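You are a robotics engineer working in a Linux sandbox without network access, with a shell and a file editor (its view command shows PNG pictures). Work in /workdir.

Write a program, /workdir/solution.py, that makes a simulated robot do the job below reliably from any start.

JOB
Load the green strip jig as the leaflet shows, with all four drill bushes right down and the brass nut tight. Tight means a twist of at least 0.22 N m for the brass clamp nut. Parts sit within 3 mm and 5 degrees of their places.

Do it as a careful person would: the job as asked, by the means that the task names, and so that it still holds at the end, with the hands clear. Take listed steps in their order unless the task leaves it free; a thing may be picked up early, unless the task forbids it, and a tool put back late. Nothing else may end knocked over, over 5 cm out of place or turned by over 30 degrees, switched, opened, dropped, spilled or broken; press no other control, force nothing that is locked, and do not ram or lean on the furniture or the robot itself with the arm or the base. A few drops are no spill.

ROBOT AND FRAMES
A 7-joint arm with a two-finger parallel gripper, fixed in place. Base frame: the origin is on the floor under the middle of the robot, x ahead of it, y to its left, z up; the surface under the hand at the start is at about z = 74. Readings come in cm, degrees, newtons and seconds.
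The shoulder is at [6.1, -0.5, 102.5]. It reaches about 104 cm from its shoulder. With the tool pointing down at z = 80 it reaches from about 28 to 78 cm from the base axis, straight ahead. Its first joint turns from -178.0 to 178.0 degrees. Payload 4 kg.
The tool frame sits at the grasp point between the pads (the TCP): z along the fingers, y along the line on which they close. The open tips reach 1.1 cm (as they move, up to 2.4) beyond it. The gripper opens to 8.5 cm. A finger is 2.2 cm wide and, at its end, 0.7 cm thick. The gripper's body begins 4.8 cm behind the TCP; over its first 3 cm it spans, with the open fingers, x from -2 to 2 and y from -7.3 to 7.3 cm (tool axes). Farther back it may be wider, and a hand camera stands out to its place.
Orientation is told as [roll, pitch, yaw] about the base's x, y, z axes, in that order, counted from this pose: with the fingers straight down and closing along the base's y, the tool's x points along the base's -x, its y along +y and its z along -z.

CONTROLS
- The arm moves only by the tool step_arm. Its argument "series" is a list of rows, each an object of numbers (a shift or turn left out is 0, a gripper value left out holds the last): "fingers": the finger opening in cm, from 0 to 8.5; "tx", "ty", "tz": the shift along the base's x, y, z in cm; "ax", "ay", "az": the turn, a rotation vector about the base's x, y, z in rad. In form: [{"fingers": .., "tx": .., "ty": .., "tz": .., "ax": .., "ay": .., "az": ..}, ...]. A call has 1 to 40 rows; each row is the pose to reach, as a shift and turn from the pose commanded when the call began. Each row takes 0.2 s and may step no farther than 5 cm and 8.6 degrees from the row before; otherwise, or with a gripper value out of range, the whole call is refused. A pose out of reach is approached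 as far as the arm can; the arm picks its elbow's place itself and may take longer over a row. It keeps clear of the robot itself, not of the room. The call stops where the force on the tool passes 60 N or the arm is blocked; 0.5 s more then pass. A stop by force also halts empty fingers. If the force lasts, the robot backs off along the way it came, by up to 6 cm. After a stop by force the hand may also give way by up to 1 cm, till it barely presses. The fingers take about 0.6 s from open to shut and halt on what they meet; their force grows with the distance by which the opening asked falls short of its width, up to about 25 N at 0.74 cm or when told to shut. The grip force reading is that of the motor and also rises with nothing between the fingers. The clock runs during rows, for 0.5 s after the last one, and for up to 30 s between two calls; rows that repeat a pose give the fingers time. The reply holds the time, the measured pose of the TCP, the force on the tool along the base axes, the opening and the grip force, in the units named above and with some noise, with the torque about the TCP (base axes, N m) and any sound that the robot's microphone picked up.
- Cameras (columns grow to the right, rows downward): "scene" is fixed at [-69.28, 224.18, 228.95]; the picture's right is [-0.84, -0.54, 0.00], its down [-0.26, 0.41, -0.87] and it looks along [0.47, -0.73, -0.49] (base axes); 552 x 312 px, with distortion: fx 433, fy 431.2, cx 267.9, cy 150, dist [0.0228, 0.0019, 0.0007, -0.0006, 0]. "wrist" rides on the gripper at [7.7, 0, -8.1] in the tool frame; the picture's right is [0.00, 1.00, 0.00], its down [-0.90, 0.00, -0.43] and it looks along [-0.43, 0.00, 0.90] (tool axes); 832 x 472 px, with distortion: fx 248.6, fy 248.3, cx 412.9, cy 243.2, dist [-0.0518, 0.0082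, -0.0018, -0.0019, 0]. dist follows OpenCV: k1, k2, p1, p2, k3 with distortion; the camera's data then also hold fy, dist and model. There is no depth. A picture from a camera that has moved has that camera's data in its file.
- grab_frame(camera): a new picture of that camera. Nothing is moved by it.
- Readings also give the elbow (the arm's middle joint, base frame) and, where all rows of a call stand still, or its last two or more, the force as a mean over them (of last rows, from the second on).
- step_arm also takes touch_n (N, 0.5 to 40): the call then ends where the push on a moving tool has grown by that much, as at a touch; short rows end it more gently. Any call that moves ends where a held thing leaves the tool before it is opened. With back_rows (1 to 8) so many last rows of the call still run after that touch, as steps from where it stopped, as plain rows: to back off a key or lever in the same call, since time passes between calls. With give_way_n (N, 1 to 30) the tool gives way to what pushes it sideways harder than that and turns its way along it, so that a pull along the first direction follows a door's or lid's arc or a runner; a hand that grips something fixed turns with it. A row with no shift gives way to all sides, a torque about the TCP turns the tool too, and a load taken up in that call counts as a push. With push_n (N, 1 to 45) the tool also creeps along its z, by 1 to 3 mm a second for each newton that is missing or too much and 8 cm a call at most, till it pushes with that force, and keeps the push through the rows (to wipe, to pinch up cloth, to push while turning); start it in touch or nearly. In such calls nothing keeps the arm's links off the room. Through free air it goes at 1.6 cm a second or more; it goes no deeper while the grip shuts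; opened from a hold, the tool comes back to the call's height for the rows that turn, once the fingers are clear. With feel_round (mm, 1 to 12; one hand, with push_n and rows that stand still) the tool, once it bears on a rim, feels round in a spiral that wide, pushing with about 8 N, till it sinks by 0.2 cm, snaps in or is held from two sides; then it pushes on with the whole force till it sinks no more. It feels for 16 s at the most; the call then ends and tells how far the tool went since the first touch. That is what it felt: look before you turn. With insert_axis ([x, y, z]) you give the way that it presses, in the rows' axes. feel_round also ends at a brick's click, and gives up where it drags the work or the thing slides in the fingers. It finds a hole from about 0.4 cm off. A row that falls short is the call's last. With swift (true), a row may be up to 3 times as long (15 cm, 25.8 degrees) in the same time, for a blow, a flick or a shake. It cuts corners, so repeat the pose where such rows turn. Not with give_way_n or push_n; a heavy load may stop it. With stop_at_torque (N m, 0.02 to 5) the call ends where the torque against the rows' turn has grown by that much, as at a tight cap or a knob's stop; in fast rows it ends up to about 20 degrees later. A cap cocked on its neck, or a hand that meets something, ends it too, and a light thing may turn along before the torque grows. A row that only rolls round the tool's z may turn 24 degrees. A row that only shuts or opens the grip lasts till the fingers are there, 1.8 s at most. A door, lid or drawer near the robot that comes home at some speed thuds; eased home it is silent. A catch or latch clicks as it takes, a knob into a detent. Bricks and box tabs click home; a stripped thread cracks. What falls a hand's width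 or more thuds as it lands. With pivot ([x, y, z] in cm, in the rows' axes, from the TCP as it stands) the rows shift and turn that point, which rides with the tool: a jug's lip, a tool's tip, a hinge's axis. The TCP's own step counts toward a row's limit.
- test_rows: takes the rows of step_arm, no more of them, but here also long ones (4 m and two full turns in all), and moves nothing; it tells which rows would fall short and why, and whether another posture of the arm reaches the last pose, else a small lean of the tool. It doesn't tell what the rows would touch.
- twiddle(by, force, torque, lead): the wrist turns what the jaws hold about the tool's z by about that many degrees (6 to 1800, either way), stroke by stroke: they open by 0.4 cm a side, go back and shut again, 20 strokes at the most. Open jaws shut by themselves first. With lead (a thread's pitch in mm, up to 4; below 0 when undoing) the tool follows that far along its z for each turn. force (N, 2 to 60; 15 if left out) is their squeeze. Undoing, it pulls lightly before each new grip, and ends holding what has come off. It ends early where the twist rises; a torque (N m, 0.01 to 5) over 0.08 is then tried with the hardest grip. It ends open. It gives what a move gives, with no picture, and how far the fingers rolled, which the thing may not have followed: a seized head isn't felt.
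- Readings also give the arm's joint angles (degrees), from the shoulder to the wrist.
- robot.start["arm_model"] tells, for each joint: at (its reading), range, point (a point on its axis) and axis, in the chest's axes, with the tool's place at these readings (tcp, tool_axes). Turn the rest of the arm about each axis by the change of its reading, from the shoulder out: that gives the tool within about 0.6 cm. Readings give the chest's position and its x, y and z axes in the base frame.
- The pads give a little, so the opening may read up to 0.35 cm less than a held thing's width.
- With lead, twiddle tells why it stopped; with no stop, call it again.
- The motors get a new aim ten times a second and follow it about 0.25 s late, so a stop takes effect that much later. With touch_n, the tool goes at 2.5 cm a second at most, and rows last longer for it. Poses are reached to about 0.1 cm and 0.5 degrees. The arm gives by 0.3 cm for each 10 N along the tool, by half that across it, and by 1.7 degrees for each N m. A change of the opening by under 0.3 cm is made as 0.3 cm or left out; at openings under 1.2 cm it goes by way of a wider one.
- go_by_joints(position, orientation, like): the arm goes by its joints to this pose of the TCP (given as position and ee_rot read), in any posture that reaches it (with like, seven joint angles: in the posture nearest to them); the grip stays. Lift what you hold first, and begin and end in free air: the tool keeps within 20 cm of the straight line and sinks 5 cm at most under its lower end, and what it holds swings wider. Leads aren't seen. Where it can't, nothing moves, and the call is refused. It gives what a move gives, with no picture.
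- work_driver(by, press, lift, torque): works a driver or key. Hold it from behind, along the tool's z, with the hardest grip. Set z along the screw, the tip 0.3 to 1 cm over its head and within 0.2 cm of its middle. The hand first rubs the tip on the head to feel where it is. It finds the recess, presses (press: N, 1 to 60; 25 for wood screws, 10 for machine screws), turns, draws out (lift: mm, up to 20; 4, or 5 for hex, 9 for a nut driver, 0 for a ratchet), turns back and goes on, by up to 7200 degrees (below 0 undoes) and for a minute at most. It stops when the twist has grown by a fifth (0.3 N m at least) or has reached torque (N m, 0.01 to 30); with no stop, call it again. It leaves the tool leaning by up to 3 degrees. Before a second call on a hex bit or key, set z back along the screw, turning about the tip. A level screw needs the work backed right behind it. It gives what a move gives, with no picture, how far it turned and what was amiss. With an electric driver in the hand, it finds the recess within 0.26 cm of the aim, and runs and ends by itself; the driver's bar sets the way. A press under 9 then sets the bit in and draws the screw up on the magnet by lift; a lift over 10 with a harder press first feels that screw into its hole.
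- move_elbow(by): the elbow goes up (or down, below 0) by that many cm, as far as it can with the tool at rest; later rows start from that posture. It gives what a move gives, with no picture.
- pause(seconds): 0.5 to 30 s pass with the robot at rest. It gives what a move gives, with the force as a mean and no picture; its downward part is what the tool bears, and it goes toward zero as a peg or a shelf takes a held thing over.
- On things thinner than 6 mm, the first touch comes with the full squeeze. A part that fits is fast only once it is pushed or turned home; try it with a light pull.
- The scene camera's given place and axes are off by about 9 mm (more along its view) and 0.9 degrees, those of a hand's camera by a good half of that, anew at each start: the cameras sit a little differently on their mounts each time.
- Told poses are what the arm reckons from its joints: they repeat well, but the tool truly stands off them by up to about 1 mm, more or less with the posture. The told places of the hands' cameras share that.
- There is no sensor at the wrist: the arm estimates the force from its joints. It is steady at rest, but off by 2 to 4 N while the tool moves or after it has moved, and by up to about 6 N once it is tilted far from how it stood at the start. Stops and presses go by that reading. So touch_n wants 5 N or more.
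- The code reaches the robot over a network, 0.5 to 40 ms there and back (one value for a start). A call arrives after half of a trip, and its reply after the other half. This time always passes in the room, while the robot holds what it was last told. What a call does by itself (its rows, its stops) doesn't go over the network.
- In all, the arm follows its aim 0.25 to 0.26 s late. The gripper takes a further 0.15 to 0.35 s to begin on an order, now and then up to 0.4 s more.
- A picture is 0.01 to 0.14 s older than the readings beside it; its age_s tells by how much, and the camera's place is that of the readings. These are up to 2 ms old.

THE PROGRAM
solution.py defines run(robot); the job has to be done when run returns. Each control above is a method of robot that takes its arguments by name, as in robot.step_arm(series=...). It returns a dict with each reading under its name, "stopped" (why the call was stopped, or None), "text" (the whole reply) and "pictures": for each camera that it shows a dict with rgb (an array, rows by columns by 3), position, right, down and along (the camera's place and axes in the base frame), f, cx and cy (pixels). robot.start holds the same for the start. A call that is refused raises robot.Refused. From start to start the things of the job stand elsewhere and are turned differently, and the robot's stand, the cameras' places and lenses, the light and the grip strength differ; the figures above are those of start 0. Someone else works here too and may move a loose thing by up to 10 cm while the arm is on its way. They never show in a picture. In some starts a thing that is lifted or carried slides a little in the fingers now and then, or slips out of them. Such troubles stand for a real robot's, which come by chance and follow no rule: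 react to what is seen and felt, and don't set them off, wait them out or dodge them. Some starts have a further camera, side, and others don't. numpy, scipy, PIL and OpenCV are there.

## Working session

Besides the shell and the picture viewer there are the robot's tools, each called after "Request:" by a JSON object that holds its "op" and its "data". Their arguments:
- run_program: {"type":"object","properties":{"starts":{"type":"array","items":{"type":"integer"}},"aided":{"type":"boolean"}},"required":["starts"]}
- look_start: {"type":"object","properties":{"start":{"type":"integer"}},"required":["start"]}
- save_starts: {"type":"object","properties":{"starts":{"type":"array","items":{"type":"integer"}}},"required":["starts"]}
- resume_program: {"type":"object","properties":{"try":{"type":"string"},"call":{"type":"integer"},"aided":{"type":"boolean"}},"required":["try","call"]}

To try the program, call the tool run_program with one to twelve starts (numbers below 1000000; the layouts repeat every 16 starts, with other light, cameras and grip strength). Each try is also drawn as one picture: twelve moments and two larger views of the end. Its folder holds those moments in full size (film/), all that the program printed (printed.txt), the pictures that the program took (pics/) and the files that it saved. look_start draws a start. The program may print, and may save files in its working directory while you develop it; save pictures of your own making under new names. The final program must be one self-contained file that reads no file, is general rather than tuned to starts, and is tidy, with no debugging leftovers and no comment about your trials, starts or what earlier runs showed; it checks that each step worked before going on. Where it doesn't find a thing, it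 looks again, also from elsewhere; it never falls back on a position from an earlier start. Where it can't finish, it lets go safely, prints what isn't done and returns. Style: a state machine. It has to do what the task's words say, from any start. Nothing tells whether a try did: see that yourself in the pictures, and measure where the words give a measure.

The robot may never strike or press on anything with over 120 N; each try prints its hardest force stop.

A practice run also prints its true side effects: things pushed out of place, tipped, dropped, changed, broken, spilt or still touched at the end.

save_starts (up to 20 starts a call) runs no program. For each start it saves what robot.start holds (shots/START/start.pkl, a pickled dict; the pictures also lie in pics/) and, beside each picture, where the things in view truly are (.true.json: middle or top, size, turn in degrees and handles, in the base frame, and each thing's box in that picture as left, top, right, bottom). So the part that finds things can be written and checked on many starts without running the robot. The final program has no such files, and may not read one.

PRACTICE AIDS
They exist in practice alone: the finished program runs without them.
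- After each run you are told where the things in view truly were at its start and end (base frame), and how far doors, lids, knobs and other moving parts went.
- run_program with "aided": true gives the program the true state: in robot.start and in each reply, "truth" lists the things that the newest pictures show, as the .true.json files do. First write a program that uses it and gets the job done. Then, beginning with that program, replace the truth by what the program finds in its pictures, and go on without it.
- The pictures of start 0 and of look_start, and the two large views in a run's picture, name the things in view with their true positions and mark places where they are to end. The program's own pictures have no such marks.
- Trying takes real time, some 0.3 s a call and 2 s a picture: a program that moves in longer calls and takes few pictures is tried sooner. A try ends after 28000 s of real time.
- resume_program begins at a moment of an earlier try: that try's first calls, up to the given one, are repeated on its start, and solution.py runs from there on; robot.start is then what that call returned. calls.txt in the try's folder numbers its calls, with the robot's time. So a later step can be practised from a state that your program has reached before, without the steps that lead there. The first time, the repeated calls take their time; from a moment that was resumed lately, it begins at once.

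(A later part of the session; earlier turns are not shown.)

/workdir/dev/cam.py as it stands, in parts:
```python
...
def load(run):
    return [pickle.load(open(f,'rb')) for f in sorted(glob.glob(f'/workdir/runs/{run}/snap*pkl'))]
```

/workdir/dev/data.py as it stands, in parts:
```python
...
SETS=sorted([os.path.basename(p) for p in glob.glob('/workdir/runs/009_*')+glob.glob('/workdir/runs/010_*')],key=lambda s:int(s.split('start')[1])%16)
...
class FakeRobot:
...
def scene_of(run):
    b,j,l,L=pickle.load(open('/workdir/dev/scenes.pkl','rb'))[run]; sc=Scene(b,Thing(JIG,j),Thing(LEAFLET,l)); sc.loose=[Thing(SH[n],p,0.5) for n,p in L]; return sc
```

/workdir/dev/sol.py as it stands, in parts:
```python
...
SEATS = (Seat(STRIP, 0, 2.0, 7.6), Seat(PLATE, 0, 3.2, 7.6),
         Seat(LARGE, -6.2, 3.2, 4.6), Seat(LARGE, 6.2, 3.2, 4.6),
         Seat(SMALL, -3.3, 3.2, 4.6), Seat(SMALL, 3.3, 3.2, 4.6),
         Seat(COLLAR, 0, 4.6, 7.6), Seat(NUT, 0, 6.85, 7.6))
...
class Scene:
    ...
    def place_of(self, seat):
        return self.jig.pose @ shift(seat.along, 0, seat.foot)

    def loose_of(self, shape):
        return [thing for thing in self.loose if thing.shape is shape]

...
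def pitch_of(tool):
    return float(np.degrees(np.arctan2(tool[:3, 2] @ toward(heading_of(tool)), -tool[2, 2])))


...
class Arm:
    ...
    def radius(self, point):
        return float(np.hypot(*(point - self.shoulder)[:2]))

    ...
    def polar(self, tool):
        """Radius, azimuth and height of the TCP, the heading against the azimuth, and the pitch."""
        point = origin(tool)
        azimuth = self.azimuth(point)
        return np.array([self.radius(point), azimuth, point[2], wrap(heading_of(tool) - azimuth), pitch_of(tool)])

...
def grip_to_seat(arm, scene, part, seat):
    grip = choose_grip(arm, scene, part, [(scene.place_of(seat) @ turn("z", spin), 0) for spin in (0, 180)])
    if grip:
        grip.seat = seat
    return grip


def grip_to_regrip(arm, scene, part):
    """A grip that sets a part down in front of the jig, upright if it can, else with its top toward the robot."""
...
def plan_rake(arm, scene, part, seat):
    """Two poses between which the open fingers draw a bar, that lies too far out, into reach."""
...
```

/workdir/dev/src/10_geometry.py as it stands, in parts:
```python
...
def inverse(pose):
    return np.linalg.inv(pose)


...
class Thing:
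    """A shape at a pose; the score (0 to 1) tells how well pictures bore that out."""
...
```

```bash
cd /workdir/dev; cat src/50_scene.py src/60_arm.py src/70_planning.py
```

```text
# ---------------------------------------------------------------- what stands on the bench

class Scene:
    def __init__(self, bench, jig, leaflet):
        self.bench, self.jig, self.leaflet = bench, jig, leaflet
        self.seated = []    # the parts in the jig, in the order of SEATS
        self.loose = []     # the other parts, and the block

    @property
    def things(self):
        return [self.leaflet, self.jig, *self.seated, *self.loose]

    def others(self, thing):
        return [other for other in self.things if other is not thing]

    def place_of(self, seat):
        return self.jig.pose @ shift(seat.along, 0, seat.foot)

    def loose_of(self, shape):
        return [thing for thing in self.loose if thing.shape is shape]

    def missing(self):
        """The shapes of which fewer are known than the job needs."""
        needed = [seat.shape for seat in SEATS[len(self.seated):]]
        return [shape for shape in RESTS if len(self.loose_of(shape)) < needed.count(shape)]

    def update(self, shots, grid):
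        """Find anew the loose things that these shots show within the grid."""
        shown = [thing for thing in self.loose if self._shown(thing, shots) and grid.holds(thing.middle)]
        self.loose = [thing for thing in self.loose if thing not in shown]
        needed = {BLOCK} | {seat.shape for seat in SEATS[len(self.seated):]}
        for kinds in ((PLATE, BLOCK, STRIP), (NUT, COLLAR, LARGE, SMALL)):
            guesses = [thing for thing in shown if thing.shape in kinds and not self._in_block(thing)]
            for shape in needed.intersection(kinds):
                guesses += upright_guesses(shape, shots, grid, self.bench, 5 if shape.round else 2)
            self._admit(guesses, shots)
        for block in self.loose_of(BLOCK):
            self._admit([Thing(shape, block.pose @ shift(x, 0, BLOCK_FLOOR)) for shape in needed & {LARGE, SMALL}
                         for x, diameter in BLOCK.holes if diameter > 2 * shape.solids[1].radius], shots, block)
        self._explain_relief(shots, grid)

    def confirm(self, shot, near):
        """Refit the loose things round a point to one shot; False if one of them is not there."""
        all_there = True
        for thing in self.loose:
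            if thing.distance(near) < 12 and self._shown(thing, [shot]):
                seen = fit(thing, [shot], self.others(thing))
                all_there &= seen.score > STILL_THERE
                if seen.score > FOUND and thing.distance(near) < 3:
                    thing.pose = seen.pose
        return all_there

    def _shown(self, thing, shots):
        points = thing.surface[thing.surface[:, 2] > thing.middle[2]]
        hiders = [other for other in self.others(thing) if not other.shape.round]
        shares = [np.mean(shot.shows(points) & ~np.any([other.hides(points, shot.eye) for other in hiders], axis=0))
                  for shot in shots if angle_between(shot.eye - thing.middle, UP) < 55]
        return max(shares, default=0) > 0.6

    def _in_block(self, thing):
        return thing.shape.round and any(block.overlaps(thing) for block in self.loose_of(BLOCK))

    def _admit(self, guesses, shots, holder=None):
        """Fit the guesses and take on those that are seen, the best first."""
        def has_room(thing):
            return not any(thing.overlaps(other) for other in self.others(holder))

        fitted = [fit(guess, shots, self.things) for guess in guesses if has_room(guess)]
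        for thing in sorted(fitted, key=lambda thing: -thing.score):
            if thing.score > FOUND and has_room(thing) and self._shown(thing, shots):
                self.loose.append(thing)

    def _explain_relief(self, shots, grid):
        """Look for missing round parts, however they lie, where something unknown stands on the bench."""
        if not any(shape.round for shape in self.missing()):
            return
        raised = np.clip(np.nan_to_num(relief_map(shots, grid, self.bench, self.things)) - BARE, 0, BARE) / BARE
        lumps = cv2.GaussianBlur(raised, (0, 0), 0.7 / grid.step) - cv2.GaussianBlur(raised, (0, 0), 3 / grid.step)
        for column, row in peaks(lumps, grid, 1.5)[:12]:
            if lumps[row, column] > 0.2:
                self.seek_at(grid.points((column, row), self.bench), self.missing(), shots, self.things)

    def seek_at(self, point, shapes, shots, without):
        """Try round shapes in every way that they can rest on the level of a point, near that point."""
        near = [shot for shot in shots if shot.shows(point[None] + UP)[0]]
        near = sorted(near, key=lambda shot: np.linalg.norm(shot.eye - point))[:4]
        guesses = []
        for shape in shapes:
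            for tilt in RESTS[shape] if shape.round else ():
                yaws = range(0, 360, 15) if tilt % 180 else (0,)
                poses = [shift(*point) @ turn("z", yaw) @ resting(shape, tilt) for yaw in yaws]
                guesses += scan(shape, poses, np.eye(3)[:2], 1.8, near, without, 3)
        self._admit(guesses, near)

    def clearance(self, tool, opening, obstacles, held=None, floor=0.0):
        """The least gap from the hand, and what it holds, to the obstacles and to a level above the bench."""
        moving = [Thing(hand_shape(round(opening, 1)), tool)] + ([Thing(held.shape, tool @ held.pose)] if held else [])
        points = np.vstack([thing.surface for thing in obstacles])
        points = points[np.linalg.norm(points - carry(tool, (0, 0, -9)), axis=1) < 23]
        return min(min(thing.distance(points).min(initial=10), thing.surface[:, 2].min() - self.bench - floor)
                   for thing in moving)


# ---------------------------------------------------------------- the arm

DOWN = np.diag([-1.0, 1.0, -1.0, 1.0])    # the tool at roll, pitch and yaw 0
CAMERA_PLACE = np.array([7.7, 0.0, -8.1])


def tool_pose(point, heading, pitch):
    """The tool with its camera side toward `heading` and its fingers pitched up toward that side."""
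    return shift(*point) @ turn("z", heading + 180) @ turn("y", pitch) @ DOWN


def heading_of(tool):
    return bearing(tool[:3, 1]) + 90


def pitch_of(tool):
    return float(np.degrees(np.arctan2(tool[:3, 2] @ toward(heading_of(tool)), -tool[2, 2])))


def change(start, goal):
    """The shift and the rotation vector (rad) from one pose to another, along the base's axes."""
    return np.concatenate([origin(goal) - origin(start), Rotation.from_matrix(goal[:3, :3] @ start[:3, :3].T).as_rotvec()])


def moved(pose, step):
    """The pose after a shift and a turn about its own origin, given along the base's axes."""
    return shift(*origin(pose)) @ nudge(step) @ shift(*-origin(pose)) @ pose


def row_to(start, goal):
    return dict(zip(("tx", "ty", "tz", "ax", "ay", "az"), change(start, goal).tolist()))


def eased(count):
    """Shares of a way, one for each of `count` rows, that start and end slowly."""
    speeds = np.minimum(np.minimum(np.arange(count) + 1, count - np.arange(count)), 3)
    return np.cumsum(speeds) / speeds.sum()


class Arm:
    def __init__(self, robot):
        self.robot, self.mount = robot, None
        self.note(robot.start)
        model = robot.start["arm_model"]
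        joints = np.array(model["point"])
        self.shoulder = np.array(robot.start["chest position"]) + (*joints[0, :2], joints[1, 2])
        self.upper, self.fore, self.hand = np.linalg.norm(
            np.diff([joints[1], joints[3], joints[5], model["tcp"]], axis=0), axis=1)

    def note(self, reply):
        self.reply, self.opening = reply, reply["grip_width"]
        self.pose = shift(*reply["position"]) @ turn("xyz", reply["ee_rot"]) @ DOWN
        return reply.get("stopped")

    def azimuth(self, point):
        return bearing(point - self.shoulder)

    def radius(self, point):
        return float(np.hypot(*(point - self.shoulder)[:2]))

    def at(self, radius, azimuth, z):
        return self.shoulder * (1, 1, 0) + radius * toward(azimuth) + z * UP

    def spare_reach(self, tool):
        wrist = carry(tool, (0, 0, -self.hand))
        return self.upper + self.fore - 1.5 - np.linalg.norm(wrist - self.shoulder)

    def reaches(self, tool):
        """Whether the arm gets there with its elbow up and its wrist well inside its ranges."""
        line = carry(tool, (0, 0, -self.hand)) - self.shoulder
        length = np.linalg.norm(line)
        if length < 30 or self.spare_reach(tool) < 0:
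            return False
        rise = np.arctan2(line[2], np.hypot(*line[:2])) - np.arccos(
            (self.fore ** 2 + length ** 2 - self.upper ** 2) / (2 * self.fore * length))
        forearm = (np.cos(rise) * toward(bearing(line)) + np.sin(rise) * UP) @ tool[:3, :3]
        return 12 < angle_between(forearm, UP) < 110 and abs(bearing(forearm)) < 155

    def polar(self, tool):
        """Radius, azimuth and height of the TCP, the heading against the azimuth, and the pitch."""
        point = origin(tool)
        azimuth = self.azimuth(point)
        return np.array([self.radius(point), azimuth, point[2], wrap(heading_of(tool) - azimuth), pitch_of(tool)])

    def from_polar(self, values):
        radius, azimuth, z, swing, pitch = values
        return tool_pose(self.at(radius, azimuth, z), azimuth + swing, pitch)

    def follow(self, poses, **options):
        """Pass through the poses, one a row, and rest at the last.  Returns why it stopped, if it did."""
        start, rows = self.pose, []
        for i, pose in enumerate(poses):
            rows.append(row_to(start, pose))
            last = i == len(poses) - 1
            if last or len(rows) == 38 or np.linalg.norm(change(start, pose)[3:]) > 2.7:
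                stopped = self.note(self.robot.step_arm(series=rows + rows[-1:] * last, **options))
                if stopped:
                    return stopped
                start, rows = pose, []
        return None

    def slide(self, goal, stride=2.0, **options):
        """Go straight to a pose, by at most `stride` a row."""
        step = change(self.pose, goal)
        length = max(np.linalg.norm(step[:3]) / stride, np.degrees(np.linalg.norm(step[3:])) / 7)
        return self.follow([moved(self.pose, share * step) for share in eased(int(length) + 3)], **options)

    def settle(self, goal):
        """Take out what is left of the error at a pose in free air."""
        error = change(self.pose, goal)
        if np.linalg.norm(error[:3]) > 0.025 or np.degrees(np.linalg.norm(error[3:])) > 0.15:
            return self.slide(goal)
        return None

    def rise(self, height, stride=2.0):
        return self.slide(shift(z=height) @ self.pose, stride)

    def feel_down(self, z, force=6.0):
        """Go straight down until the TCP is at height z or meets something."""
        return self.slide(shift(z=z - self.pose[2, 3]) @ self.pose, 0.3, touch_n=force)

    def fingers(self, opening):
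        self.note(self.robot.step_arm(series=[{"fingers": float(min(opening, FULL_OPENING))}] * 3))

    def shoot(self):
        shot = Shot(self.robot.grab_frame(camera="wrist")["pictures"]["wrist"], self.pose, self.opening, self.mount)
        self.mount = shot.mount
        return shot


# ---------------------------------------------------------------- choosing ways and grips

TRAVEL_FLOOR = 3.3    # no loose thing is higher than this
RAKE_OPENING = 7.0
# Upright: the height of the middle of what the pads take, and the least height of the finger tips.
GRIPS = {STRIP: (0.6, 0.2), PLATE: (0.7, 0.2), LARGE: (2.0, 1.55), SMALL: (2.0, 1.55), COLLAR: (0.7, 0.25), NUT: (1.2, 0.5)}


@dataclass
class Grip:
    """How to take a part: the tool's pose, the width held, the opening to come with, and the part in the hand."""

    tool: np.ndarray
    width: float
    opening: float
    held: Thing
    cost: float
    target: np.ndarray = None    # where the part is then put
    seat: Seat = None            # the seat in the jig, if that is where


def plan_way(arm, scene, goal, held=None):
    """Poses, one a row, from the arm's pose to `goal`, round the robot and over all that stands in the way."""
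    start, end = arm.polar(arm.pose), arm.polar(goal)
    end[1] = start[1] + wrap(end[1] - start[1])
    span = np.abs(end - start) * (1, np.radians(start[0]), 0, 0.2, 0.3)
    marks = np.linspace(start, end, int(np.linalg.norm(span) / 1.5) + 2)
    obstacles = [scene.leaflet, scene.jig, *scene.seated]
    for mark in marks[1:-1]:
        for _ in range(40):
            mark[0] += min(arm.spare_reach(arm.from_polar(mark)), 0)
            if scene.clearance(arm.from_polar(mark), arm.opening, obstacles, held, TRAVEL_FLOOR) > 0.8:
                break
            mark[2] += 0.7
    apart = np.abs(np.subtract.outer(*[np.arange(len(marks))] * 2))
    marks[:, 2] = (marks[:, 2] - np.maximum(apart - 1, 0)).max(1)
    marks = np.vstack([start, marks, end])
    poses = [arm.from_polar(mark) for mark in marks]
    steps = np.array([change(a, b) for a, b in zip(poses, poses[1:])])
    rows = np.cumsum([0, *np.maximum(np.linalg.norm(steps[:, :3], axis=1) / (2.5 if held else 4.0),
                                     np.degrees(np.linalg.norm(steps[:, 3:], axis=1)) / 7) + 1e-6])
    shares = eased(int(rows[-1]) + 3)
    way = [arm.from_polar([np.interp(share * rows[-1], rows, column) for column in marks.T]) for share in shares]
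    first, last = inverse(poses[0]) @ arm.pose, inverse(poses[-1]) @ goal
    return [pose @ nudge(change(np.eye(4), first) * (1 - share) + change(np.eye(4), last) * share)
            for pose, share in zip(way, shares)]


def plan_view(arm, scene, eye, target, swing=0.0):
    """A pose that shows `target` from `eye`, or from as near there as the arm can get."""
    outward = toward(arm.azimuth(eye))
    for back in range(0, 40, 2):
        place = eye + back * (0.3 * UP - outward)
        heading = arm.azimuth(place) + swing
        slant = np.degrees(np.arctan2((target - place) @ toward(heading), place[2] - target[2]))
        for pitch in slant + np.array([10, 20, 30, 0]):
            tool = tool_pose((0, 0, 0), heading, pitch)
            tool = shift(*place - carry(tool, CAMERA_PLACE)) @ tool
            if arm.reaches(tool) and scene.clearance(tool, FULL_OPENING, scene.things, floor=TRAVEL_FLOOR) > 1:
                return tool
    return None


def sides_of(part):
    """The ways to have a part between the pads: its pose, the point taken, the closing direction, width and cost."""
    shape, point = part.shape, (0, 0, GRIPS[part.shape][0])
    if not shape.round:
        return [(pose, (along, 0, point[2]), pose[:3, 1], shape.width, 0.25 * abs(along))
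                for pose in (part.pose, part.pose @ turn("z", 180)) for along in (0, -1.5, 1.5, -3, 3)]
    if not 30 < part.tilt < 150:
        poses = [part.pose @ turn("z", spin) for spin in range(0, 360, 15)]
        return [(pose, point, pose[:3, 1], shape.width, 0) for pose in poses]
    pose, along = shift(*origin(part.pose)) @ turn("z", bearing(part.axis)) @ turn("y", part.tilt), toward(bearing(part.axis))
    return ([(pose, point, s * pose[:3, 1], shape.width, 0) for s in BOTH]
            + [(pose, shape.middle, s * along, np.ptp(part.surface @ along), 6) for s in BOTH])


def grips_on(part):
    """All the grips on a part, not yet checked for reach or room."""
    tips = part.pose[2, 3] + GRIPS[part.shape][1] if part.tilt <= 30 else part.surface[:, 2].min() + 0.2
    for pose, point, closing, width, cost in sides_of(part):
        tip = finger_tip(width)
        for pitch in range(-24, 65, 8):
            tool = tool_pose((0, 0, 0), bearing(closing) + 90, pitch)
            # A pitched pad has one low corner, and the part is taken near that one.
            contact = carry(tool, (-np.clip(0.015 * pitch, -0.5, 0.5), 0, tip - 0.6))
            corner = carry(tool, [(-PAD, 0, tip), (PAD, 0, tip)])[:, 2].min()
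            tool = shift(*(carry(pose, point) - contact)[:2], tips - corner) @ tool
            yield Grip(tool, width, width, Thing(part.shape, inverse(tool) @ pose), cost + abs(pitch) / 12)


def room_round(scene, tool, openings, part):
    """The gap beside the hand at these openings; 0 if it would touch anything but the part."""
    others = scene.others(part)
    if min(scene.clearance(tool, opening, others) for opening in openings) < 0.1:
        return 0.0
    return min(scene.clearance(shift(z=0.7) @ tool, opening, others) for opening in openings)


def choose_grip(arm, scene, part, targets):
    """The best grip that takes a part and sets it at one of the targets, given as (pose, cost)."""
    def in_reach(tool):
        return arm.reaches(tool) and arm.reaches(shift(z=5) @ tool)

    pairs = []
    for grip in grips_on(part):
        for target, cost in targets if in_reach(grip.tool) else ():
            there = target @ inverse(grip.held.pose)
            if abs(there[2, 1]) < 0.1 and -42 < pitch_of(there) < 66 and in_reach(there):
                first, second = arm.polar(grip.tool)[3], arm.polar(there)[3]
                cost += grip.cost + abs(pitch_of(there)) / 24 + (abs(first) + abs(second - first)) / 300
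                pairs.append((cost, grip, target, there))
    best, rooms = None, {}
    for cost, grip, target, there in sorted(pairs, key=lambda pair: pair[0]):
        if best and cost >= best.cost:
            break
        if id(grip) not in rooms:
            rooms[id(grip)] = max((min(room_round(scene, grip.tool, (grip.width, grip.width + extra), part), extra / 2), extra)
                                  for extra in (1.8, 1.2, 0.7))
        gap, extra = rooms[id(grip)]
        cost += 4 * (0.9 - gap)
        if gap > 0.2 and (not best or cost < best.cost) and room_round(scene, there, (grip.width, grip.width + 0.9), part):
            best = Grip(grip.tool, grip.width, grip.width + extra, grip.held, cost, target)
    return best


def grip_to_seat(arm, scene, part, seat):
    grip = choose_grip(arm, scene, part, [(scene.place_of(seat) @ turn("z", spin), 0) for spin in (0, 180)])
    if grip:
        grip.seat = seat
    return grip


def grip_to_regrip(arm, scene, part):
    """A grip that sets a part down in front of the jig, upright if it can, else with its top toward the robot."""
    shape, others = part.shape, scene.others(part)
    radius, azimuth = arm.radius(scene.jig.middle), arm.azimuth(scene.jig.middle)
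    spots = [arm.at(r, azimuth + a, scene.bench) for r in np.arange(radius - 18, radius, 2) for a in range(-36, 37, 4)]
    spot = max(spots, key=lambda spot: min(shape.radius + 8, *(other.distance(spot + UP) for other in others))
               - 0.03 * np.linalg.norm(spot - part.middle) - 0.05 * abs(arm.radius(spot) - 54))
    targets = []
    for yaw in range(0, 360, 20):
        place = shift(*spot) @ turn("z", arm.azimuth(spot) + yaw)
        targets += [(place @ resting(shape, tilt), 0) for tilt in ((0, 180) if shape is COLLAR else (0,))]
        if shape.round and part.tilt > 30:
            targets.append((place @ resting(shape, part.tilt if part.tilt < 150 else 90), 8 + abs(180 - yaw) / 20))
    return choose_grip(arm, scene, part, [(pose, cost) for pose, cost in targets
                                          if min(Thing(shape, pose).gap_to(other) for other in others) > 1])


def plan_rake(arm, scene, part, seat):
    """Two poses between which the open fingers draw a bar, that lies too far out, into reach."""
    normal = part.pose[:3, 1] * np.sign(part.pose[:3, 1] @ (part.middle - arm.shoulder))
    others, tip = scene.others(part), finger_tip(RAKE_OPENING)
    for pitch in range(16, 57, 8):
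        tool = tool_pose((0, 0, 0), bearing(normal), pitch)
        corner = origin(part.pose) + normal * (2.7 + 1.1 * np.tan(np.radians(pitch))) + 0.35 * UP
        tool = shift(*corner - carry(tool, (-PAD, 0, tip))) @ tool
        if not (arm.reaches(tool) and arm.reaches(shift(z=5) @ tool) and room_round(scene, tool, [RAKE_OPENING], part) > 0.4):
            continue
        for length, slant in itertools.product(range(4, 25, 2), (0, -20, 20, -40, 40)):
            pull = -length * toward(bearing(normal) + slant)
            stages = [shift(*share * pull) for share in np.linspace(0.2, 1, length)]
            if all(min(Thing(part.shape, stage @ part.pose).gap_to(other) for other in others) > 0.5
                   and room_round(scene, stage @ tool, [RAKE_OPENING], part) > 0.4 for stage in stages):
                scene.loose.remove(part)
                grip = grip_to_seat(arm, scene, Thing(part.shape, shift(*pull * (1 - 2 / length)) @ part.pose), seat)
                scene.loose.append(part)
                if grip and arm.reaches(stages[-1] @ tool):
                    return tool, stages[-1] @ tool
    return None
```

```bash
cd /workdir/dev; cat data.py t10.py survey_script.py
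```

```text
import sys,pickle,glob,os,time
sys.path.insert(0,'/workdir/dev')
os.system('cd /workdir/dev; cat src/*.py > sol.py')
from sol import *
import sol
SETS=sorted([os.path.basename(p) for p in glob.glob('/workdir/runs/009_*')+glob.glob('/workdir/runs/010_*')],key=lambda s:int(s.split('start')[1])%16)
def tool_of(r):
    T=shift(*r['position']); T[:3,:3]=Rotation.from_euler('xyz',r['ee_rot'],degrees=True).as_matrix()@np.diag([-1.,1,-1]); return T
def raw(run): return [pickle.load(open(f,'rb')) for f in sorted(glob.glob(f'/workdir/runs/{run}/snap*pkl'))]
def shots_of(D,mount=None):
    S=[]
    for d in D:
        S.append(Shot(d['pic'],tool_of(d['reading']),d['reading']['grip_width'],mount)); mount=S[0].mount
    return S
def truth_of(D):
    T={}
    for d in D:
        for t in d['truth'] or []: T[(t['name'],round(t['centre'][0]),round(t['centre'][1]))]=t
    return list(T.values())
def cal(run):
    return pickle.load(open('/workdir/dev/cal.pkl','rb'))[run]
def loadset(run):
    D=raw(run); m,b=cal(run); return shots_of(D,m),b,truth_of(D)
def save(im,name='v.png'): cv2.imwrite('/workdir/dev/'+name,im[...,::-1] if im.ndim==3 else im)
def draw(shot,things,scale=1,others=None,img=None):
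    im=cv2.resize(shot.rgb if img is None else img,None,fx=scale,fy=scale,interpolation=cv2.INTER_CUBIC)
    for t in things:
        _,px,_=visible_edges(t,shot,things if others is None else others)
        for p in px: cv2.circle(im,tuple(((p+0.5)*scale*16-8).round().astype(int)),10 if scale>2 else 6,(255,0,255),-1,cv2.LINE_AA,4)
    return im
def crop(shot,things,P,half,out=300,others=None,gamma=1):
    c=shot.pixels(np.array(P,float)); hp=half*shot.lens[0,0]/((np.array(P)-shot.eye)@shot.camera[:3,2]); s=out/2/hp
    M=np.array([[s,0,out/2-s*c[0]],[0,s,out/2-s*c[1]]]); im=cv2.warpAffine(shot.rgb,M,(out,out),flags=cv2.INTER_CUBIC)
    if gamma!=1: im=(255*(im/255.)**gamma).astype(np.uint8)
    for t in things:
        _,px,_=visible_edges(t,shot,things if others is None else others)
        for p in px: cv2.circle(im,tuple(((M[:,:2]@p+M[:,2])*16).round().astype(int)),14,(255,0,255),-1,cv2.LINE_AA,4)
    return im
def sheet(ims,cols,name='v.png'):
    ims=list(ims)
    while len(ims)%cols: ims.append(ims[0]*0)
    save(np.vstack([np.hstack(ims[i:i+cols]) for i in range(0,len(ims),cols)]),name)
def label(im,t): im=np.ascontiguousarray(im); cv2.putText(im,t,(3,13),0,0.45,(0,0,0),3); cv2.putText(im,t,(3,13),0,0.45,(255,255,0),1); return im
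NAME={'steel wear strip':STRIP,'blue bush plate':PLATE,'large drill bush':LARGE,'small drill bush':SMALL,'clamp collar':COLLAR,'brass clamp nut':NUT,'drill bush block':BLOCK}
def true_things(run,S,b,T,refit=True):
    th=[]
    for x in T:
        if x['name'] in NAME and x['tilt']<5:
            sh=NAME[x['name']]; th.append(Thing(sh,shift(*x['centre'][:2],x['foot_top_z'][0]-74+b)@turn('z',x['yaw'])))
    th.append(Thing(JIG,pickle.load(open('/workdir/dev/jigs.pkl','rb'))[run]))
    if refit: th=[fit(t,S,[o for o in th if o is not t]) for t in th]
    return th
class FakeRobot:
    def __init__(s): s.start=pickle.load(open('/workdir/shots/0/start.pkl','rb'))
SH={s.name:s for s in (STRIP,PLATE,LARGE,SMALL,COLLAR,NUT,BLOCK)}
def scene_of(run):
    b,j,l,L=pickle.load(open('/workdir/dev/scenes.pkl','rb'))[run]; sc=Scene(b,Thing(JIG,j),Thing(LEAFLET,l)); sc.loose=[Thing(SH[n],p,0.5) for n,p in L]; return sc
from data import *
arm=Arm(FakeRobot())
for run in SETS:
    sc=scene_of(run); out=[]; t0=time.time()
    for seat in SEATS:
        P=sc.loose_of(seat.shape); G=[grip_to_seat(arm,sc,p,seat) for p in P]
        k=int(np.argmin([g.cost if g else 99 for g in G])); g=G[k]; p=P[k]
        if g and g.cost>2.5: out.append(f"{seat.shape.name} r{arm.radius(p.middle):.0f} p{pitch_of(g.tool):.0f} s{arm.polar(g.tool)[3]:.0f} o{g.opening-g.width:.1f} c{g.cost:.1f}")
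        while not g:
            g=grip_to_regrip(arm,sc,p)
            if g:
                there=g.target@inverse(g.held.pose); out.append(f"RELAY {p.shape.name} t{p.tilt:.0f} {arm.polar(g.tool).round()} w{g.width:.1f} o{g.opening-g.width:.1f} -> {arm.polar(there).round()} t{Thing(p.shape,g.target).tilt:.0f} c{g.cost:.1f}")
                p.pose=g.target; g=grip_to_seat(arm,sc,p,seat)
            else:
                r=plan_rake(arm,sc,p,seat); out.append(f"RAKE {r and (arm.polar(r[0]).round(),arm.polar(r[1]).round())}"); break
        sc.loose.remove(p); sc.seated.append(Thing(seat.shape,sc.place_of(seat)))
    print(run[4:],f'{time.time()-t0:.0f}s',' | '.join(out))
import numpy as np, cv2, pickle, glob
from scipy.spatial.transform import Rotation as Rot
from scipy.optimize import least_squares
class View:
    def __init__(s,pic,mount=np.zeros(6)):
        s.rgb=pic['rgb']; s.pic=pic
        M=np.column_stack([pic['right'],pic['down'],pic['along']]); s.R0=Rot.from_matrix(M).as_matrix(); s.p0=np.array(pic['position'],float)
        s.K=np.array([[pic['f'],0,pic['cx']],[0,pic.get('fy',pic['f']),pic['cy']],[0,0,1.]]); s.d=np.array(pic['dist'],float)
        s.set(mount)
    def set(s,m):
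        s.R=s.R0@Rot.from_rotvec(m[3:6]).as_matrix(); s.p=s.p0+s.R0@m[:3]
    def proj(s,P):
        Q=(np.asarray(P,float)-s.p)@s.R
        z=np.maximum(Q[...,2],1e-3); x=Q[...,0]/z; y=Q[...,1]/z
        r2=np.minimum(x*x+y*y,9); k1,k2,p1,p2,k3=s.d; k=1+r2*(k1+r2*(k2+r2*k3))
        xd=x*k+2*p1*x*y+p2*(r2+2*x*x); yd=y*k+p1*(r2+2*y*y)+2*p2*x*y
        return np.stack([xd*s.K[0,0]+s.K[0,2],yd*s.K[1,1]+s.K[1,2]],-1)
    def local(s,uv):
        uv=np.asarray(uv,float)
        n=cv2.undistortPointsIter(uv.reshape(-1,1,2),s.K,s.d,None,None,(3,30,1e-7)).reshape(uv.shape)
        return np.concatenate([n,np.ones(n.shape[:-1]+(1,))],-1)
    def ray(s,uv): return s.local(uv)@s.R.T
    def onz(s,uv,z):
        d=s.ray(uv); return s.p+d*((z-s.p[2])/d[...,2:3])
    def ortho(s,x0,y0,w,h,res,z,img=None):
        X,Y=np.meshgrid(x0+res*np.arange(w),y0+res*np.arange(h))
        uv=s.proj(np.stack([X,Y,np.full_like(X,z)],-1)).astype(np.float32)
        H,W=s.rgb.shape[:2]
        ok=(uv[...,0]>1)&(uv[...,0]<W-2)&(uv[...,1]>1)&(uv[...,1]<H-2)
        return cv2.remap(s.rgb if img is None else img,uv[...,0],uv[...,1],cv2.INTER_CUBIC),ok,uv
R0=np.diag([-1.,1.,-1.])
def rot_of(r): return Rot.from_euler('xyz',r['ee_rot'],degrees=True).as_matrix()@R0
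def att(h,pitch=0,roll=0):
    return Rot.from_euler('z',h+180,degrees=True).as_matrix()@Rot.from_euler('xy',[roll,pitch],degrees=True).as_matrix()@R0
def unit(a): return np.array([np.cos(np.radians(a)),np.sin(np.radians(a)),0])
AX=np.array([6.,0,0])
class Arm:
    def __init__(s,robot):
        s.r=robot; s.last=robot.start; s.p=np.array(robot.start['position'],float); s.R=rot_of(robot.start); s.n=0; s.a=None
    def go(s,p,h,pitch=0,fingers=None):
        a=np.array([h,pitch],float); p=np.array(p,float)
        n=int(max(1,np.ceil(np.linalg.norm(p-s.p)/4.5),np.ceil(np.abs(a-s.a).sum()/8)))
        rows=[]
        for k in list(np.arange(1,n+1)/n)+[1,1]:
            d=(p-s.p)*k; rv=Rot.from_matrix(att(*(s.a+(a-s.a)*k))@s.R.T).as_rotvec()
            rows.append(dict(zip(('tx','ty','tz','ax','ay','az'),map(float,[*d,*rv]))))
        r=s.r.step_arm(series=rows); s.last=r; s.p=p; s.a=a; s.R=att(*a)

    def cam(s,c,h,pitch): s.go(c-att(h,pitch)@[7.7,0,-8.1],h,pitch); s.snap()
    def snap(s,name=None):
        r=s.r.grab_frame(camera='wrist')
        pickle.dump(dict(pic=r['pictures']['wrist'],reading={k:v for k,v in s.last.items() if k!='pictures'},truth=r.get('truth')),open(f'snap_{name or "%02d"%s.n}.pkl','wb')); s.n+=1
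        for t in r.get('truth',[]): s.truth[(t['name'],round(t['centre'][0]),round(t['centre'][1]))]=t
    truth={}
def run(robot):
    v=View(robot.start['pictures']['wrist'])
    im,ok,uv=v.ortho(-100,-100,400,400,0.5,76)
    X,Y=np.meshgrid(-100+.5*np.arange(400),-100+.5*np.arange(400))
    ok&=((np.stack([X,Y,X*0+76],-1)-v.p)@v.R[:,2])>1
    L=np.log(cv2.GaussianBlur(im,(0,0),1).astype(np.float32)+4)
    rad=np.hypot(X-6,Y); ok&=(rad>35)&(rad<95)
    lit=ok&(L.mean(2)>np.log(45))
    rb=L[...,0]-L[...,2]; gr=L[...,1]-L[...,0]; gb=L[...,1]-L[...,2]
    w=np.median(L[lit&(rb>np.percentile(rb[lit],50))],0)
    green=lit&(gr-(w[1]-w[0])>0.24)&(gb>0.03)
    green=cv2.morphologyEx(green.astype(np.uint8),cv2.MORPH_OPEN,np.ones((3,3),np.uint8))>0
    az=float(np.median(np.degrees(np.arctan2(Y[green],X[green]-6))))
    a=Arm(robot)
    up=112-a.p[2]
    robot.step_arm(series=[dict(tz=float(up*k/3)) for k in (1,2,3)])
    p=AX+unit(az-22)*50+[0,0,105]; h=az-22+100
    r=robot.go_by_joints(position=p.tolist(),orientation=[0,0,(h+360)%360-180],like=[az-22,20,0,80,0,80,100])
    a.last=r; a.p=np.array(r['position']); a.R=rot_of(r); a.a=np.array([h,0.])
    a.go(p,h); a.snap()
    a.go(AX+unit(az)*52+[0,0,104],az,28); a.snap()
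    a.go(AX+unit(az+22)*50+[0,0,105],az+22-100,0); a.snap()
    for d in (45,27,9,-9,-27,-45):
        a.cam(AX+unit(az+d)*71+[0,0,100],az+d,20)
    for d in (-39,-13,13,39):
        a.cam(AX+unit(az+d)*52+[0,0,99],az+d,8)
    a.go(AX+unit(az+4)*58+[0,0,87],az+85,0); a.snap()
    a.go(AX+unit(az-4)*58+[0,0,87],az-85,0); a.snap()

    for t in list(a.truth.values()):
        if t['tilt']>5:
            c=np.array(t['centre']); b=np.degrees(np.arctan2(c[1],c[0]-6))
            for dh,pitch,off in ((0,25,[0,0,18]),(0,35,-7*unit(b)+[0,0,16]),(25,25,6*unit(b+90)+[0,0,17]),(-25,25,6*unit(b-90)+[0,0,17])):
                a.cam(c+off,b+dh,pitch)
```

```bash
cd /workdir/dev; cat > t10.py <<'E'
from data import *
arm=Arm(FakeRobot())
for run in [SETS[int(a)] for a in sys.argv[1:]]:
    sc=scene_of(run); out=[]; t0=time.time()
    for seat in SEATS:
        P=sc.loose_of(seat.shape); G=[grip_to_seat(arm,sc,p,seat) for p in P]
        k=int(np.argmin([g.cost if g else 99 for g in G])); g=G[k]; p=P[k]
        if g and g.cost>2.5: out.append(f"{seat.shape.name} r{arm.radius(p.middle):.0f} p{pitch_of(g.tool):.0f} s{arm.polar(g.tool)[3]:.0f} o{g.opening-g.width:.1f} c{g.cost:.1f}")
        for _ in range(3):
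            if g: break
            t1=time.time(); g=grip_to_regrip(arm,sc,p); out.append(f'[{time.time()-t1:.0f}s]')
            if g:
                there=g.target@inverse(g.held.pose); out.append(f"RELAY {p.shape.name} t{p.tilt:.0f} {arm.polar(g.tool).round()} w{g.width:.1f} o{g.opening-g.width:.1f} -> {arm.polar(there).round()} t{Thing(p.shape,g.target).tilt:.0f} c{g.cost:.1f}")
                p.pose=g.target; g=grip_to_seat(arm,sc,p,seat)
            else:
                r=plan_rake(arm,sc,p,seat); out.append(f"RAKE {r and (arm.polar(r[0]).round(),arm.polar(r[1]).round())}"); break
        sc.loose.remove(p); sc.seated.append(Thing(seat.shape,sc.place_of(seat)))
    print(run[4:],f'{time.time()-t0:.0f}s',' | '.join(out),flush=True)
E
(timeout 200 python3 -u t10.py 0 1 2 3 4 5 6 7 > a.log 2>&1 &) ; sleep 1; timeout 200 python3 -u t10.py 8 9 10 11 12 13 14 15 > b.log 2>&1; cat a.log b.log
```

```text
start16 1s blue plate r82 p16 s-15 o1.8 c3.1
start17 2s 
start18 2s [0s] | RAKE (array([80., 49., 76., 12., 24.]), array([74., 48., 76., 13., 24.]))
start19 2s [0s] | RAKE (array([ 85.,  39.,  76., -16.,  32.]), array([ 77.,  40.,  76., -18.,  32.]))
start4 1s 
start5 2s blue plate r79 p16 s40 o1.8 c3.0 | [0s] | RELAY small bush t90 [ 81. -12.  77. -10.  24.] w2.0 o1.8 -> [  57.  -16.   77. -140.   24.] t90 c13.5 | [0s] | RELAY small bush t90 [  56.  -16.   77. -139.  -24.] w2.0 o1.8 -> [ 57. -14.  77. -82.  66.] t0 c5.4
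start22 1s 
start7 2s [0s] | RAKE (array([ 88., -46.,  76., -36.,  48.]), array([ 85., -45.,  76., -37.,  48.]))
start8 2s [0s] | RELAY small bush t73 [57. -3. 77.  0.  0.] w2.0 o1.8 -> [40.  3. 77. -0. -0.] t73 c8.0 | [0s] | RELAY small bush t73 [40.  3. 77. -0.  0.] w2.0 o1.8 -> [40.  3. 77. -0. -0.] t73 c8.0 | [0s] | RELAY small bush t73 [40.  3. 77. -0.  0.] w2.0 o1.8 -> [40.  3. 77. -0. -0.] t73 c8.0
start25 3s 
start26 2s 
start11 3s [0s] | RELAY small bush t73 [  70.   -4.   77. -148.   -8.] w2.0 o1.8 -> [ 55.  -4.  77. -82.  65.] t0 c4.1
start28 2s blue plate r75 p16 s63 o1.8 c2.6
start13 2s blue plate r86 p24 s-22 o1.8 c4.1
start30 1s blue plate r76 p24 s68 o1.8 c4.0
start31 2s 
```

View /workdir/start0/pics/000_wrist.png

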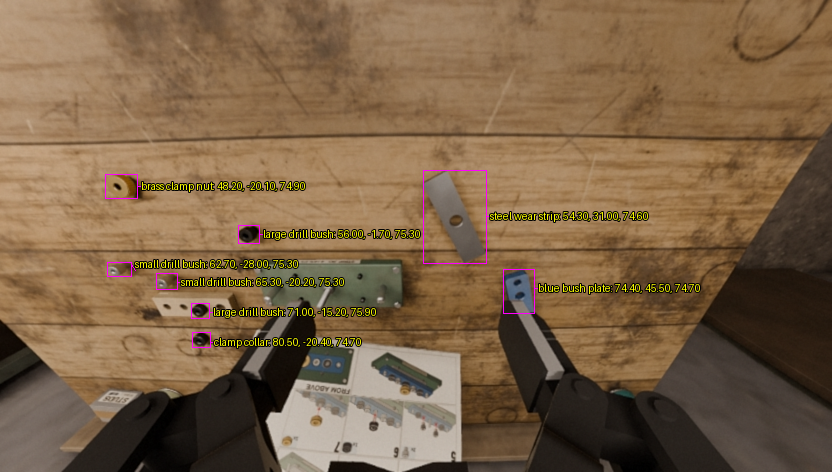

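```bash
cd /workdir; ls runs; ls runs/008*; cat runs/008*/printed.txt | cut -c1-260 | head -50; cat runs/008*/calls.txt | tail -22 | cut -c1-200; ls runs/010_start16 runs/010_start16/pics | head -70 | tr '\n' ' '; cat runs/010_start16/pics/001*json
```

```text
002_start0
004_start0
005_start0
006_start0
007_start0
008_start0
009_start11
009_start13
009_start4
009_start5
009_start7
009_start8
010_start16
010_start17
010_start18
010_start19
010_start22
010_start25
010_start26
010_start28
010_start30
010_start31
calls.txt
film
film.png
pics
printed.txt
solution.py
[([66.0, 10.0, 80.9], 106.0)]
shut [-0.3, -1.2, 121.0] [0.01, 0.24, -0.11] 3.27 24.6 [([66.0, 10.0, 80.9], 106.0)]
turn -2 [-0.2, -1.2, 119.6] [-0.04, 0.07, 0.31] 3.27 [([66.0, 10.0, 80.9], 105.0)]
turn -2 [-0.2, -1.1, 117.9] [0.03, -0.03, 0.29] 3.27 [([66.0, 10.0, 80.9], 104.0)]
turn -2 [-0.1, -1.1, 115.9] [0.14, -0.51, 0.45] 3.27 [([66.0, 10.0, 80.9], 102.0)]
turn -2 [-0.1, -1.1, 114.0] [0.03, -0.21, 0.38] 3.27 [([66.0, 10.0, 80.9], 101.0)]
turn -2 [-0.2, -1.1, 111.7] [-0.02, -0.26, 0.3] 3.33 [([66.0, 10.0, 80.9], 101.0)]
turn -2 [-0.2, -1.1, 109.6] [-0.01, 0.19, 0.39] 3.37 [([66.0, 10.0, 80.9], 101.0)]
turn -2 [-0.1, -1.0, 107.5] [-0.15, -0.21, 0.4] 3.37 [([66.0, 10.0, 80.9], 100.0)]
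turn -2 [-0.5, -1.2, 105.7] [-0.18, 0.09, 0.29] 3.37 [([66.0, 10.0, 80.9], 100.0)]
turn -2 [-0.4, -1.1, 103.6] [-0.16, -0.07, 0.36] 3.37 [([66.0, 10.0, 80.9], 100.0)]
turn -2 [-0.3, -1.1, 101.2] [-0.05, 0.05, 0.13] 3.4 [([66.0, 10.0, 80.9], 100.0)]
turn -2 [-0.2, -1.1, 99.5] [-0.1, -0.12, 0.23] 3.4 [([66.0, 10.0, 80.9], 100.0)]
turn -2 [-0.2, -1.1, 97.4] [0.09, 0.02, 0.28] 3.4 [([66.0, 10.0, 80.9], 100.0)]
turn -2 [-0.1, -1.1, 95.6] [0.0, -0.2, 0.26] 3.37 [([66.0, 10.0, 80.9], 100.0)]
turn -2 [-0.1, -1.3, 93.4] [0.06, -0.46, 0.01] 3.37 [([66.0, 10.0, 80.9], 100.0)]
turn -2 [0.0, -1.3, 91.4] [-0.14, 0.08, 0.04] 3.37 [([66.0, 10.0, 80.9], 100.0)]
turn -2 [0.1, -1.3, 89.4] [0.06, -0.33, -0.07] 3.33 [([66.0, 10.0, 80.9], 100.0)]
turn -2 [-0.1, -0.9, 87.3] [0.14, -0.19, -0.16] 3.33 [([66.0, 10.0, 80.9], 100.0)]
turn -2 [-0.2, -1.1, 85.4] [-0.04, -0.25, 0.03] 3.27 [([66.0, 10.0, 80.9], 100.0)]
turn -2 [-0.1, -1.1, 83.9] [-0.01, 0.15, 0.25] 3.27 [([66.0, 10.0, 80.9], 100.0)]
turn -2 [-0.1, -1.1, 81.9] [0.08, 0.32, 0.31] 3.33 [([66.0, 10.0, 80.9], 99.0)]
turn -2 [-0.1, -1.0, 80.0] [0.03, -0.02, 0.31] 3.33 [([66.0, 10.0, 80.9], 99.0)]
turn -2 [0.0, -1.1, 77.8] [0.03, -0.19, 0.22] 3.37 [([66.0, 10.0, 80.9], 99.0)]
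turn -2 [0.0, -1.2, 75.7] [-0.01, -0.24, 0.09] 3.37 [([66.0, 10.0, 80.9], 99.0)]
turn -2 [-0.3, -1.2, 73.6] [0.05, -0.15, 0.18] 3.37 [([66.0, 10.0, 80.9], 99.0)]
turn -2 [-0.1, -1.3, 71.4] [-0.01, -0.34, 0.15] 3.4 [([66.0, 10.0, 80.9], 99.0)]
0.3 [0.2, -1.5, 52.1] 15.0 2 the twist at the wrist rose to the torque asked for [([66.0, 10.0, 80.9], 98.0)] ['strokes: 2', 'stopped: the twist at the wrist rose to the torque asked for']
0.4 [0.2, -1.6, 51.5] 1.0 2 the twist at the wrist rose to the torque asked for [([66.0, 10.0, 80.9], 98.0)] ['strokes: 2', 'stopped: the twist at the wrist rose to the torque asked for']
0.5 [1.1, -1.3, 21.9] 90.0 2 None [([66.0, 10.0, 80.9], 98.0)] ['fingers rolled: 90.0', 'strokes: 2']
0.7 [0.5, -1.5, 52.7] 90.0 2 None [([66.0, 10.0, 80.9], 98.0)] ['fingers rolled: 90.0', 'strokes: 2']
1.0 [1.0, -1.4, 22.9] 90.0 2 None [([66.0, 10.0, 80.9], 97.0)] ['fingers rolled: 90.0', 'strokes: 2']
162 385.6 s step_arm
163 386.8 s step_arm
164 387.9 s step_arm
165 389.1 s step_arm
166 390.2 s step_arm
167 391.3 s step_arm
168 392.5 s step_arm
169 393.6 s step_arm
170 394.7 s step_arm
171 395.9 s step_arm
172 397.0 s step_arm
173 398.1 s step_arm
174 399.3 s step_arm
175 400.4 s step_arm
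176 401.5 s step_arm
177 402.7 s step_arm
178 404.4 s step_arm
179 419.2 s twiddle
180 432.5 s twiddle
181 449.8 s twiddle
182 475.7 s twiddle
183 491.9 s twiddle
runs/010_start16: calls.txt film film.png pics printed.txt snap_00.pkl snap_01.pkl snap_02.pkl snap_03.pkl snap_04.pkl snap_05.pkl snap_06.pkl snap_07.pkl snap_08.pkl snap_09.pkl snap_10.pkl snap_11.pkl snap_12.pkl snap_13.pkl snap_14.pkl solution.py  runs/010_start16/pics: 000_scene.json 000_scene.png 000_wrist.json 000_wrist.png 005_wrist.json 005_wrist.png 007_wrist.json 007_wrist.png 010_wrist.json 010_wrist.png 012_wrist.json 012_wrist.png 015_wrist.json 015_wrist.png 017_wrist.json 017_wrist.png 019_wrist.json 019_wrist.png 022_wrist.json 022_wrist.png 024_wrist.json 024_wrist.png 026_wrist.json 026_wrist.png 029_wrist.json 029_wrist.png 031_wrist.json 031_wrist.png 033_wrist.json 033_wrist.png 036_wrist.json 036_wrist.png 039_wrist.json 039_wrist.png cat: 'runs/010_start16/pics/001*json': No such file or directory
```

```bash
cd /workdir; tail -60 runs/007_start0/solution.py | cut -c1-220; cat runs/007_start0/printed.txt | cut -c1-250 | head -30; python3 - <<'E'
import pickle
d=pickle.load(open('/workdir/runs/010_start16/snap_13.pkl','rb')); print(d['truth'][0]); print(d['reading']['text'])
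E
```

```text
import numpy as np, cv2, pickle
from scipy.spatial.transform import Rotation as Rot
R0=np.diag([-1.,1.,-1.])
def rot_of(r):
    return Rot.from_euler('xyz',r['ee_rot'],degrees=True).as_matrix()@R0
def down(yaw=0,pitch=0,roll=0):
    return Rot.from_euler('z',yaw,degrees=True).as_matrix()@Rot.from_euler('xy',[roll,pitch],degrees=True).as_matrix()@R0
class Arm:
    def __init__(s,robot):
        s.r=robot; s.last=robot.start; s.p=np.array(robot.start['position'],float); s.R=rot_of(robot.start); s.n=0
    def rows(s,p,R,step=4.5,ang=8,fingers=None):
        d=np.array(p,float)-s.p; rv=Rot.from_matrix(R@s.R.T).as_rotvec()
        n=int(max(1,np.ceil(np.linalg.norm(d)/step),np.ceil(np.degrees(np.linalg.norm(rv))/ang)))
        out=[]
        for i in range(1,n+1):
            k=i/n
            row=dict(tx=d[0]*k,ty=d[1]*k,tz=d[2]*k,ax=rv[0]*k,ay=rv[1]*k,az=rv[2]*k)
            if fingers is not None: row['fingers']=fingers
            out.append({a:float(b) for a,b in row.items()})
        return out
    def go(s,p,R=None,step=4.5,fingers=None,hold=0,quiet=False,**kw):
        R=s.R if R is None else R
        rows=s.rows(p,R,step,fingers=fingers)
        rows+= [rows[-1]]*hold
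        r=s.r.step_arm(series=rows,**kw); s.last=r
        if r['stopped'] or np.linalg.norm(np.array(r['position'])-p)>0.7:
            s.p=np.array(r['position'],float); s.R=rot_of(r)
        else:
            s.p=np.array(p,float); s.R=R
        if not quiet: print('go',np.round(p,2),'->',r['position'],r['ee_rot'],r['wrist_force'],r['grip_width'],r['grip_force'],r['stopped'],r['joint angles'])
        return r
    def snap(s,name=None):
        r=s.r.grab_frame(camera='wrist')
        pickle.dump(dict(pic=r['pictures']['wrist'],reading={k:v for k,v in s.last.items() if k!='pictures'},truth=r.get('truth')),open(f'snap_{name or "%02d"%s.n}.pkl','wb')); s.n+=1
        return r
def run(robot):
    r=robot.pause(seconds=1); print(r['position'],r['ee_rot'],r['ft_torque'])
    r=robot.step_arm(series=[dict(tz=-3),dict(tz=-6),dict(tz=-6)])
    r=robot.pause(seconds=1); print('open',r['position'],r['ee_rot'],r['ft_torque'],r['wrist_force'])
    for s in (-1,-1,-1,1,1,1,1,1,-1,-1):
        r=robot.step_arm(series=[dict(az=np.radians(s))]*3); print('free',s,r['ee_rot'],r['ft_torque'])
    r=robot.step_arm(series=[dict(fingers=0)]); print('shut',r['ee_rot'],r['ft_torque'],r['grip_width'],r['grip_force'])
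    for s in [-1]*10+[1]*25:
        r=robot.step_arm(series=[dict(az=np.radians(s))]*3); print('turn',s,r['ee_rot'],r['ft_torque'],r['stopped'],[l for l in r['text'].split('\n') if 'sound' in l or 'heard' in l])
        if r['ft_torque'][2]>0.6: break
    for s in [1]*10:
        r=robot.step_arm(series=[dict(az=np.radians(s))]*3); print('turn',s,r['ee_rot'],r['ft_torque'],r['stopped'])
[65.93, 9.91, 88.58] [-0.3, -1.2, 121.0] [-0.05, -0.16, -0.05]
open [65.94, 9.93, 82.54] [-0.3, -1.2, 121.0] [0.14, -0.19, 0.04] [-1.3, -0.2, -0.3]
free -1 [-0.3, -1.2, 120.0] [0.19, -0.1, 0.0]
free -1 [-0.3, -1.2, 119.0] [0.27, -0.14, 0.02]
free -1 [-0.3, -1.2, 118.0] [0.06, 0.0, -0.02]
free 1 [-0.3, -1.2, 119.0] [0.12, -0.17, -0.01]
free 1 [-0.3, -1.2, 120.0] [0.14, -0.19, 0.01]
free 1 [-0.3, -1.2, 120.9] [0.05, -0.2, -0.02]
free 1 [-0.3, -1.2, 122.2] [0.05, -0.05, -0.04]
free 1 [-0.3, -1.2, 123.2] [-0.06, -0.12, -0.04]
free -1 [-0.3, -1.2, 122.2] [0.1, -0.14, -0.07]
free -1 [-0.3, -1.2, 121.2] [0.1, -0.14, -0.05]
shut [-0.2, -1.2, 121.2] [0.05, -0.33, 0.02] 3.27 25.0
turn -1 [-0.2, -1.2, 120.6] [0.18, -0.46, 0.2] None []
turn -1 [-0.1, -1.2, 119.5] [0.18, -0.32, 0.27] None []
turn -1 [-0.1, -1.2, 118.5] [-0.07, -0.13, 0.37] None []
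turn -1 [-0.1, -1.1, 117.8] [0.13, -0.42, 0.3] None []
turn -1 [-0.2, -1.1, 116.7] [0.0, 0.36, 0.31] None []
turn -1 [-0.1, -1.1, 115.7] [0.05, -0.15, 0.27] None []
turn -1 [-0.1, -1.1, 114.8] [-0.04, 0.31, 0.25] None []
turn -1 [-0.2, -1.1, 113.6] [0.01, -0.25, 0.18] None []
turn -1 [-0.2, -1.1, 112.6] [0.02, -0.39, 0.23] None []
turn -1 [-0.2, -1.1, 111.7] [0.06, 0.11, 0.19] None []
turn 1 [-0.1, -1.1, 112.0] [0.1, -0.26, -0.17] None []
turn 1 [-0.1, -1.1, 113.1] [0.11, -0.42, -0.11] None []
turn 1 [-0.2, -1.3, 114.1] [0.06, 0.22, -0.02] None []
turn 1 [-0.2, -1.4, 114.7] [0.08, -0.09, -0.19] None []
turn 1 [-0.1, -1.4, 115.6] [0.05, 0.03, -0.19] None []
turn 1 [0.0, -1.4, 116.7] [-0.1, 0.2, -0.32] None []
turn 1 [0.0, -1.4, 117.5] [0.05, -0.16, -0.46] None []
{'name': 'steel wear strip', 'centre': [54.3, 31.0, 74.6], 'size': [15.0, 4.0, 1.2], 'yaw': 28.0, 'tilt': 0, 'foot_top_z': [74.0, 75.2]}
time: 38.7
position: [63.09, 10.7, 86.89]
ee_rot: [-0.2, 0.1, -88.3]
wrist_force: [-0.8, 0.0, -0.6]
mean force: [-0.32, 0.34, -0.33]
ft_torque: [0.07, -0.13, 0.01]
grip_width: 8.51
grip_force: 0.0
joint angles: [0.9, 47.3, -19.1, 70.5, 15.2, 64.7, 71.0]
elbow: [36.8, -0.11, 131.21]
joints allow a turn about the tool's z of: [290.0, -130.0]
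chest position: [-0.0, -0.0, 102.49]
chest axes: [[1.0, 0.0, 0.0], [0.0, 1.0, 0.0], [0.0, 0.0, 1.0]]
```

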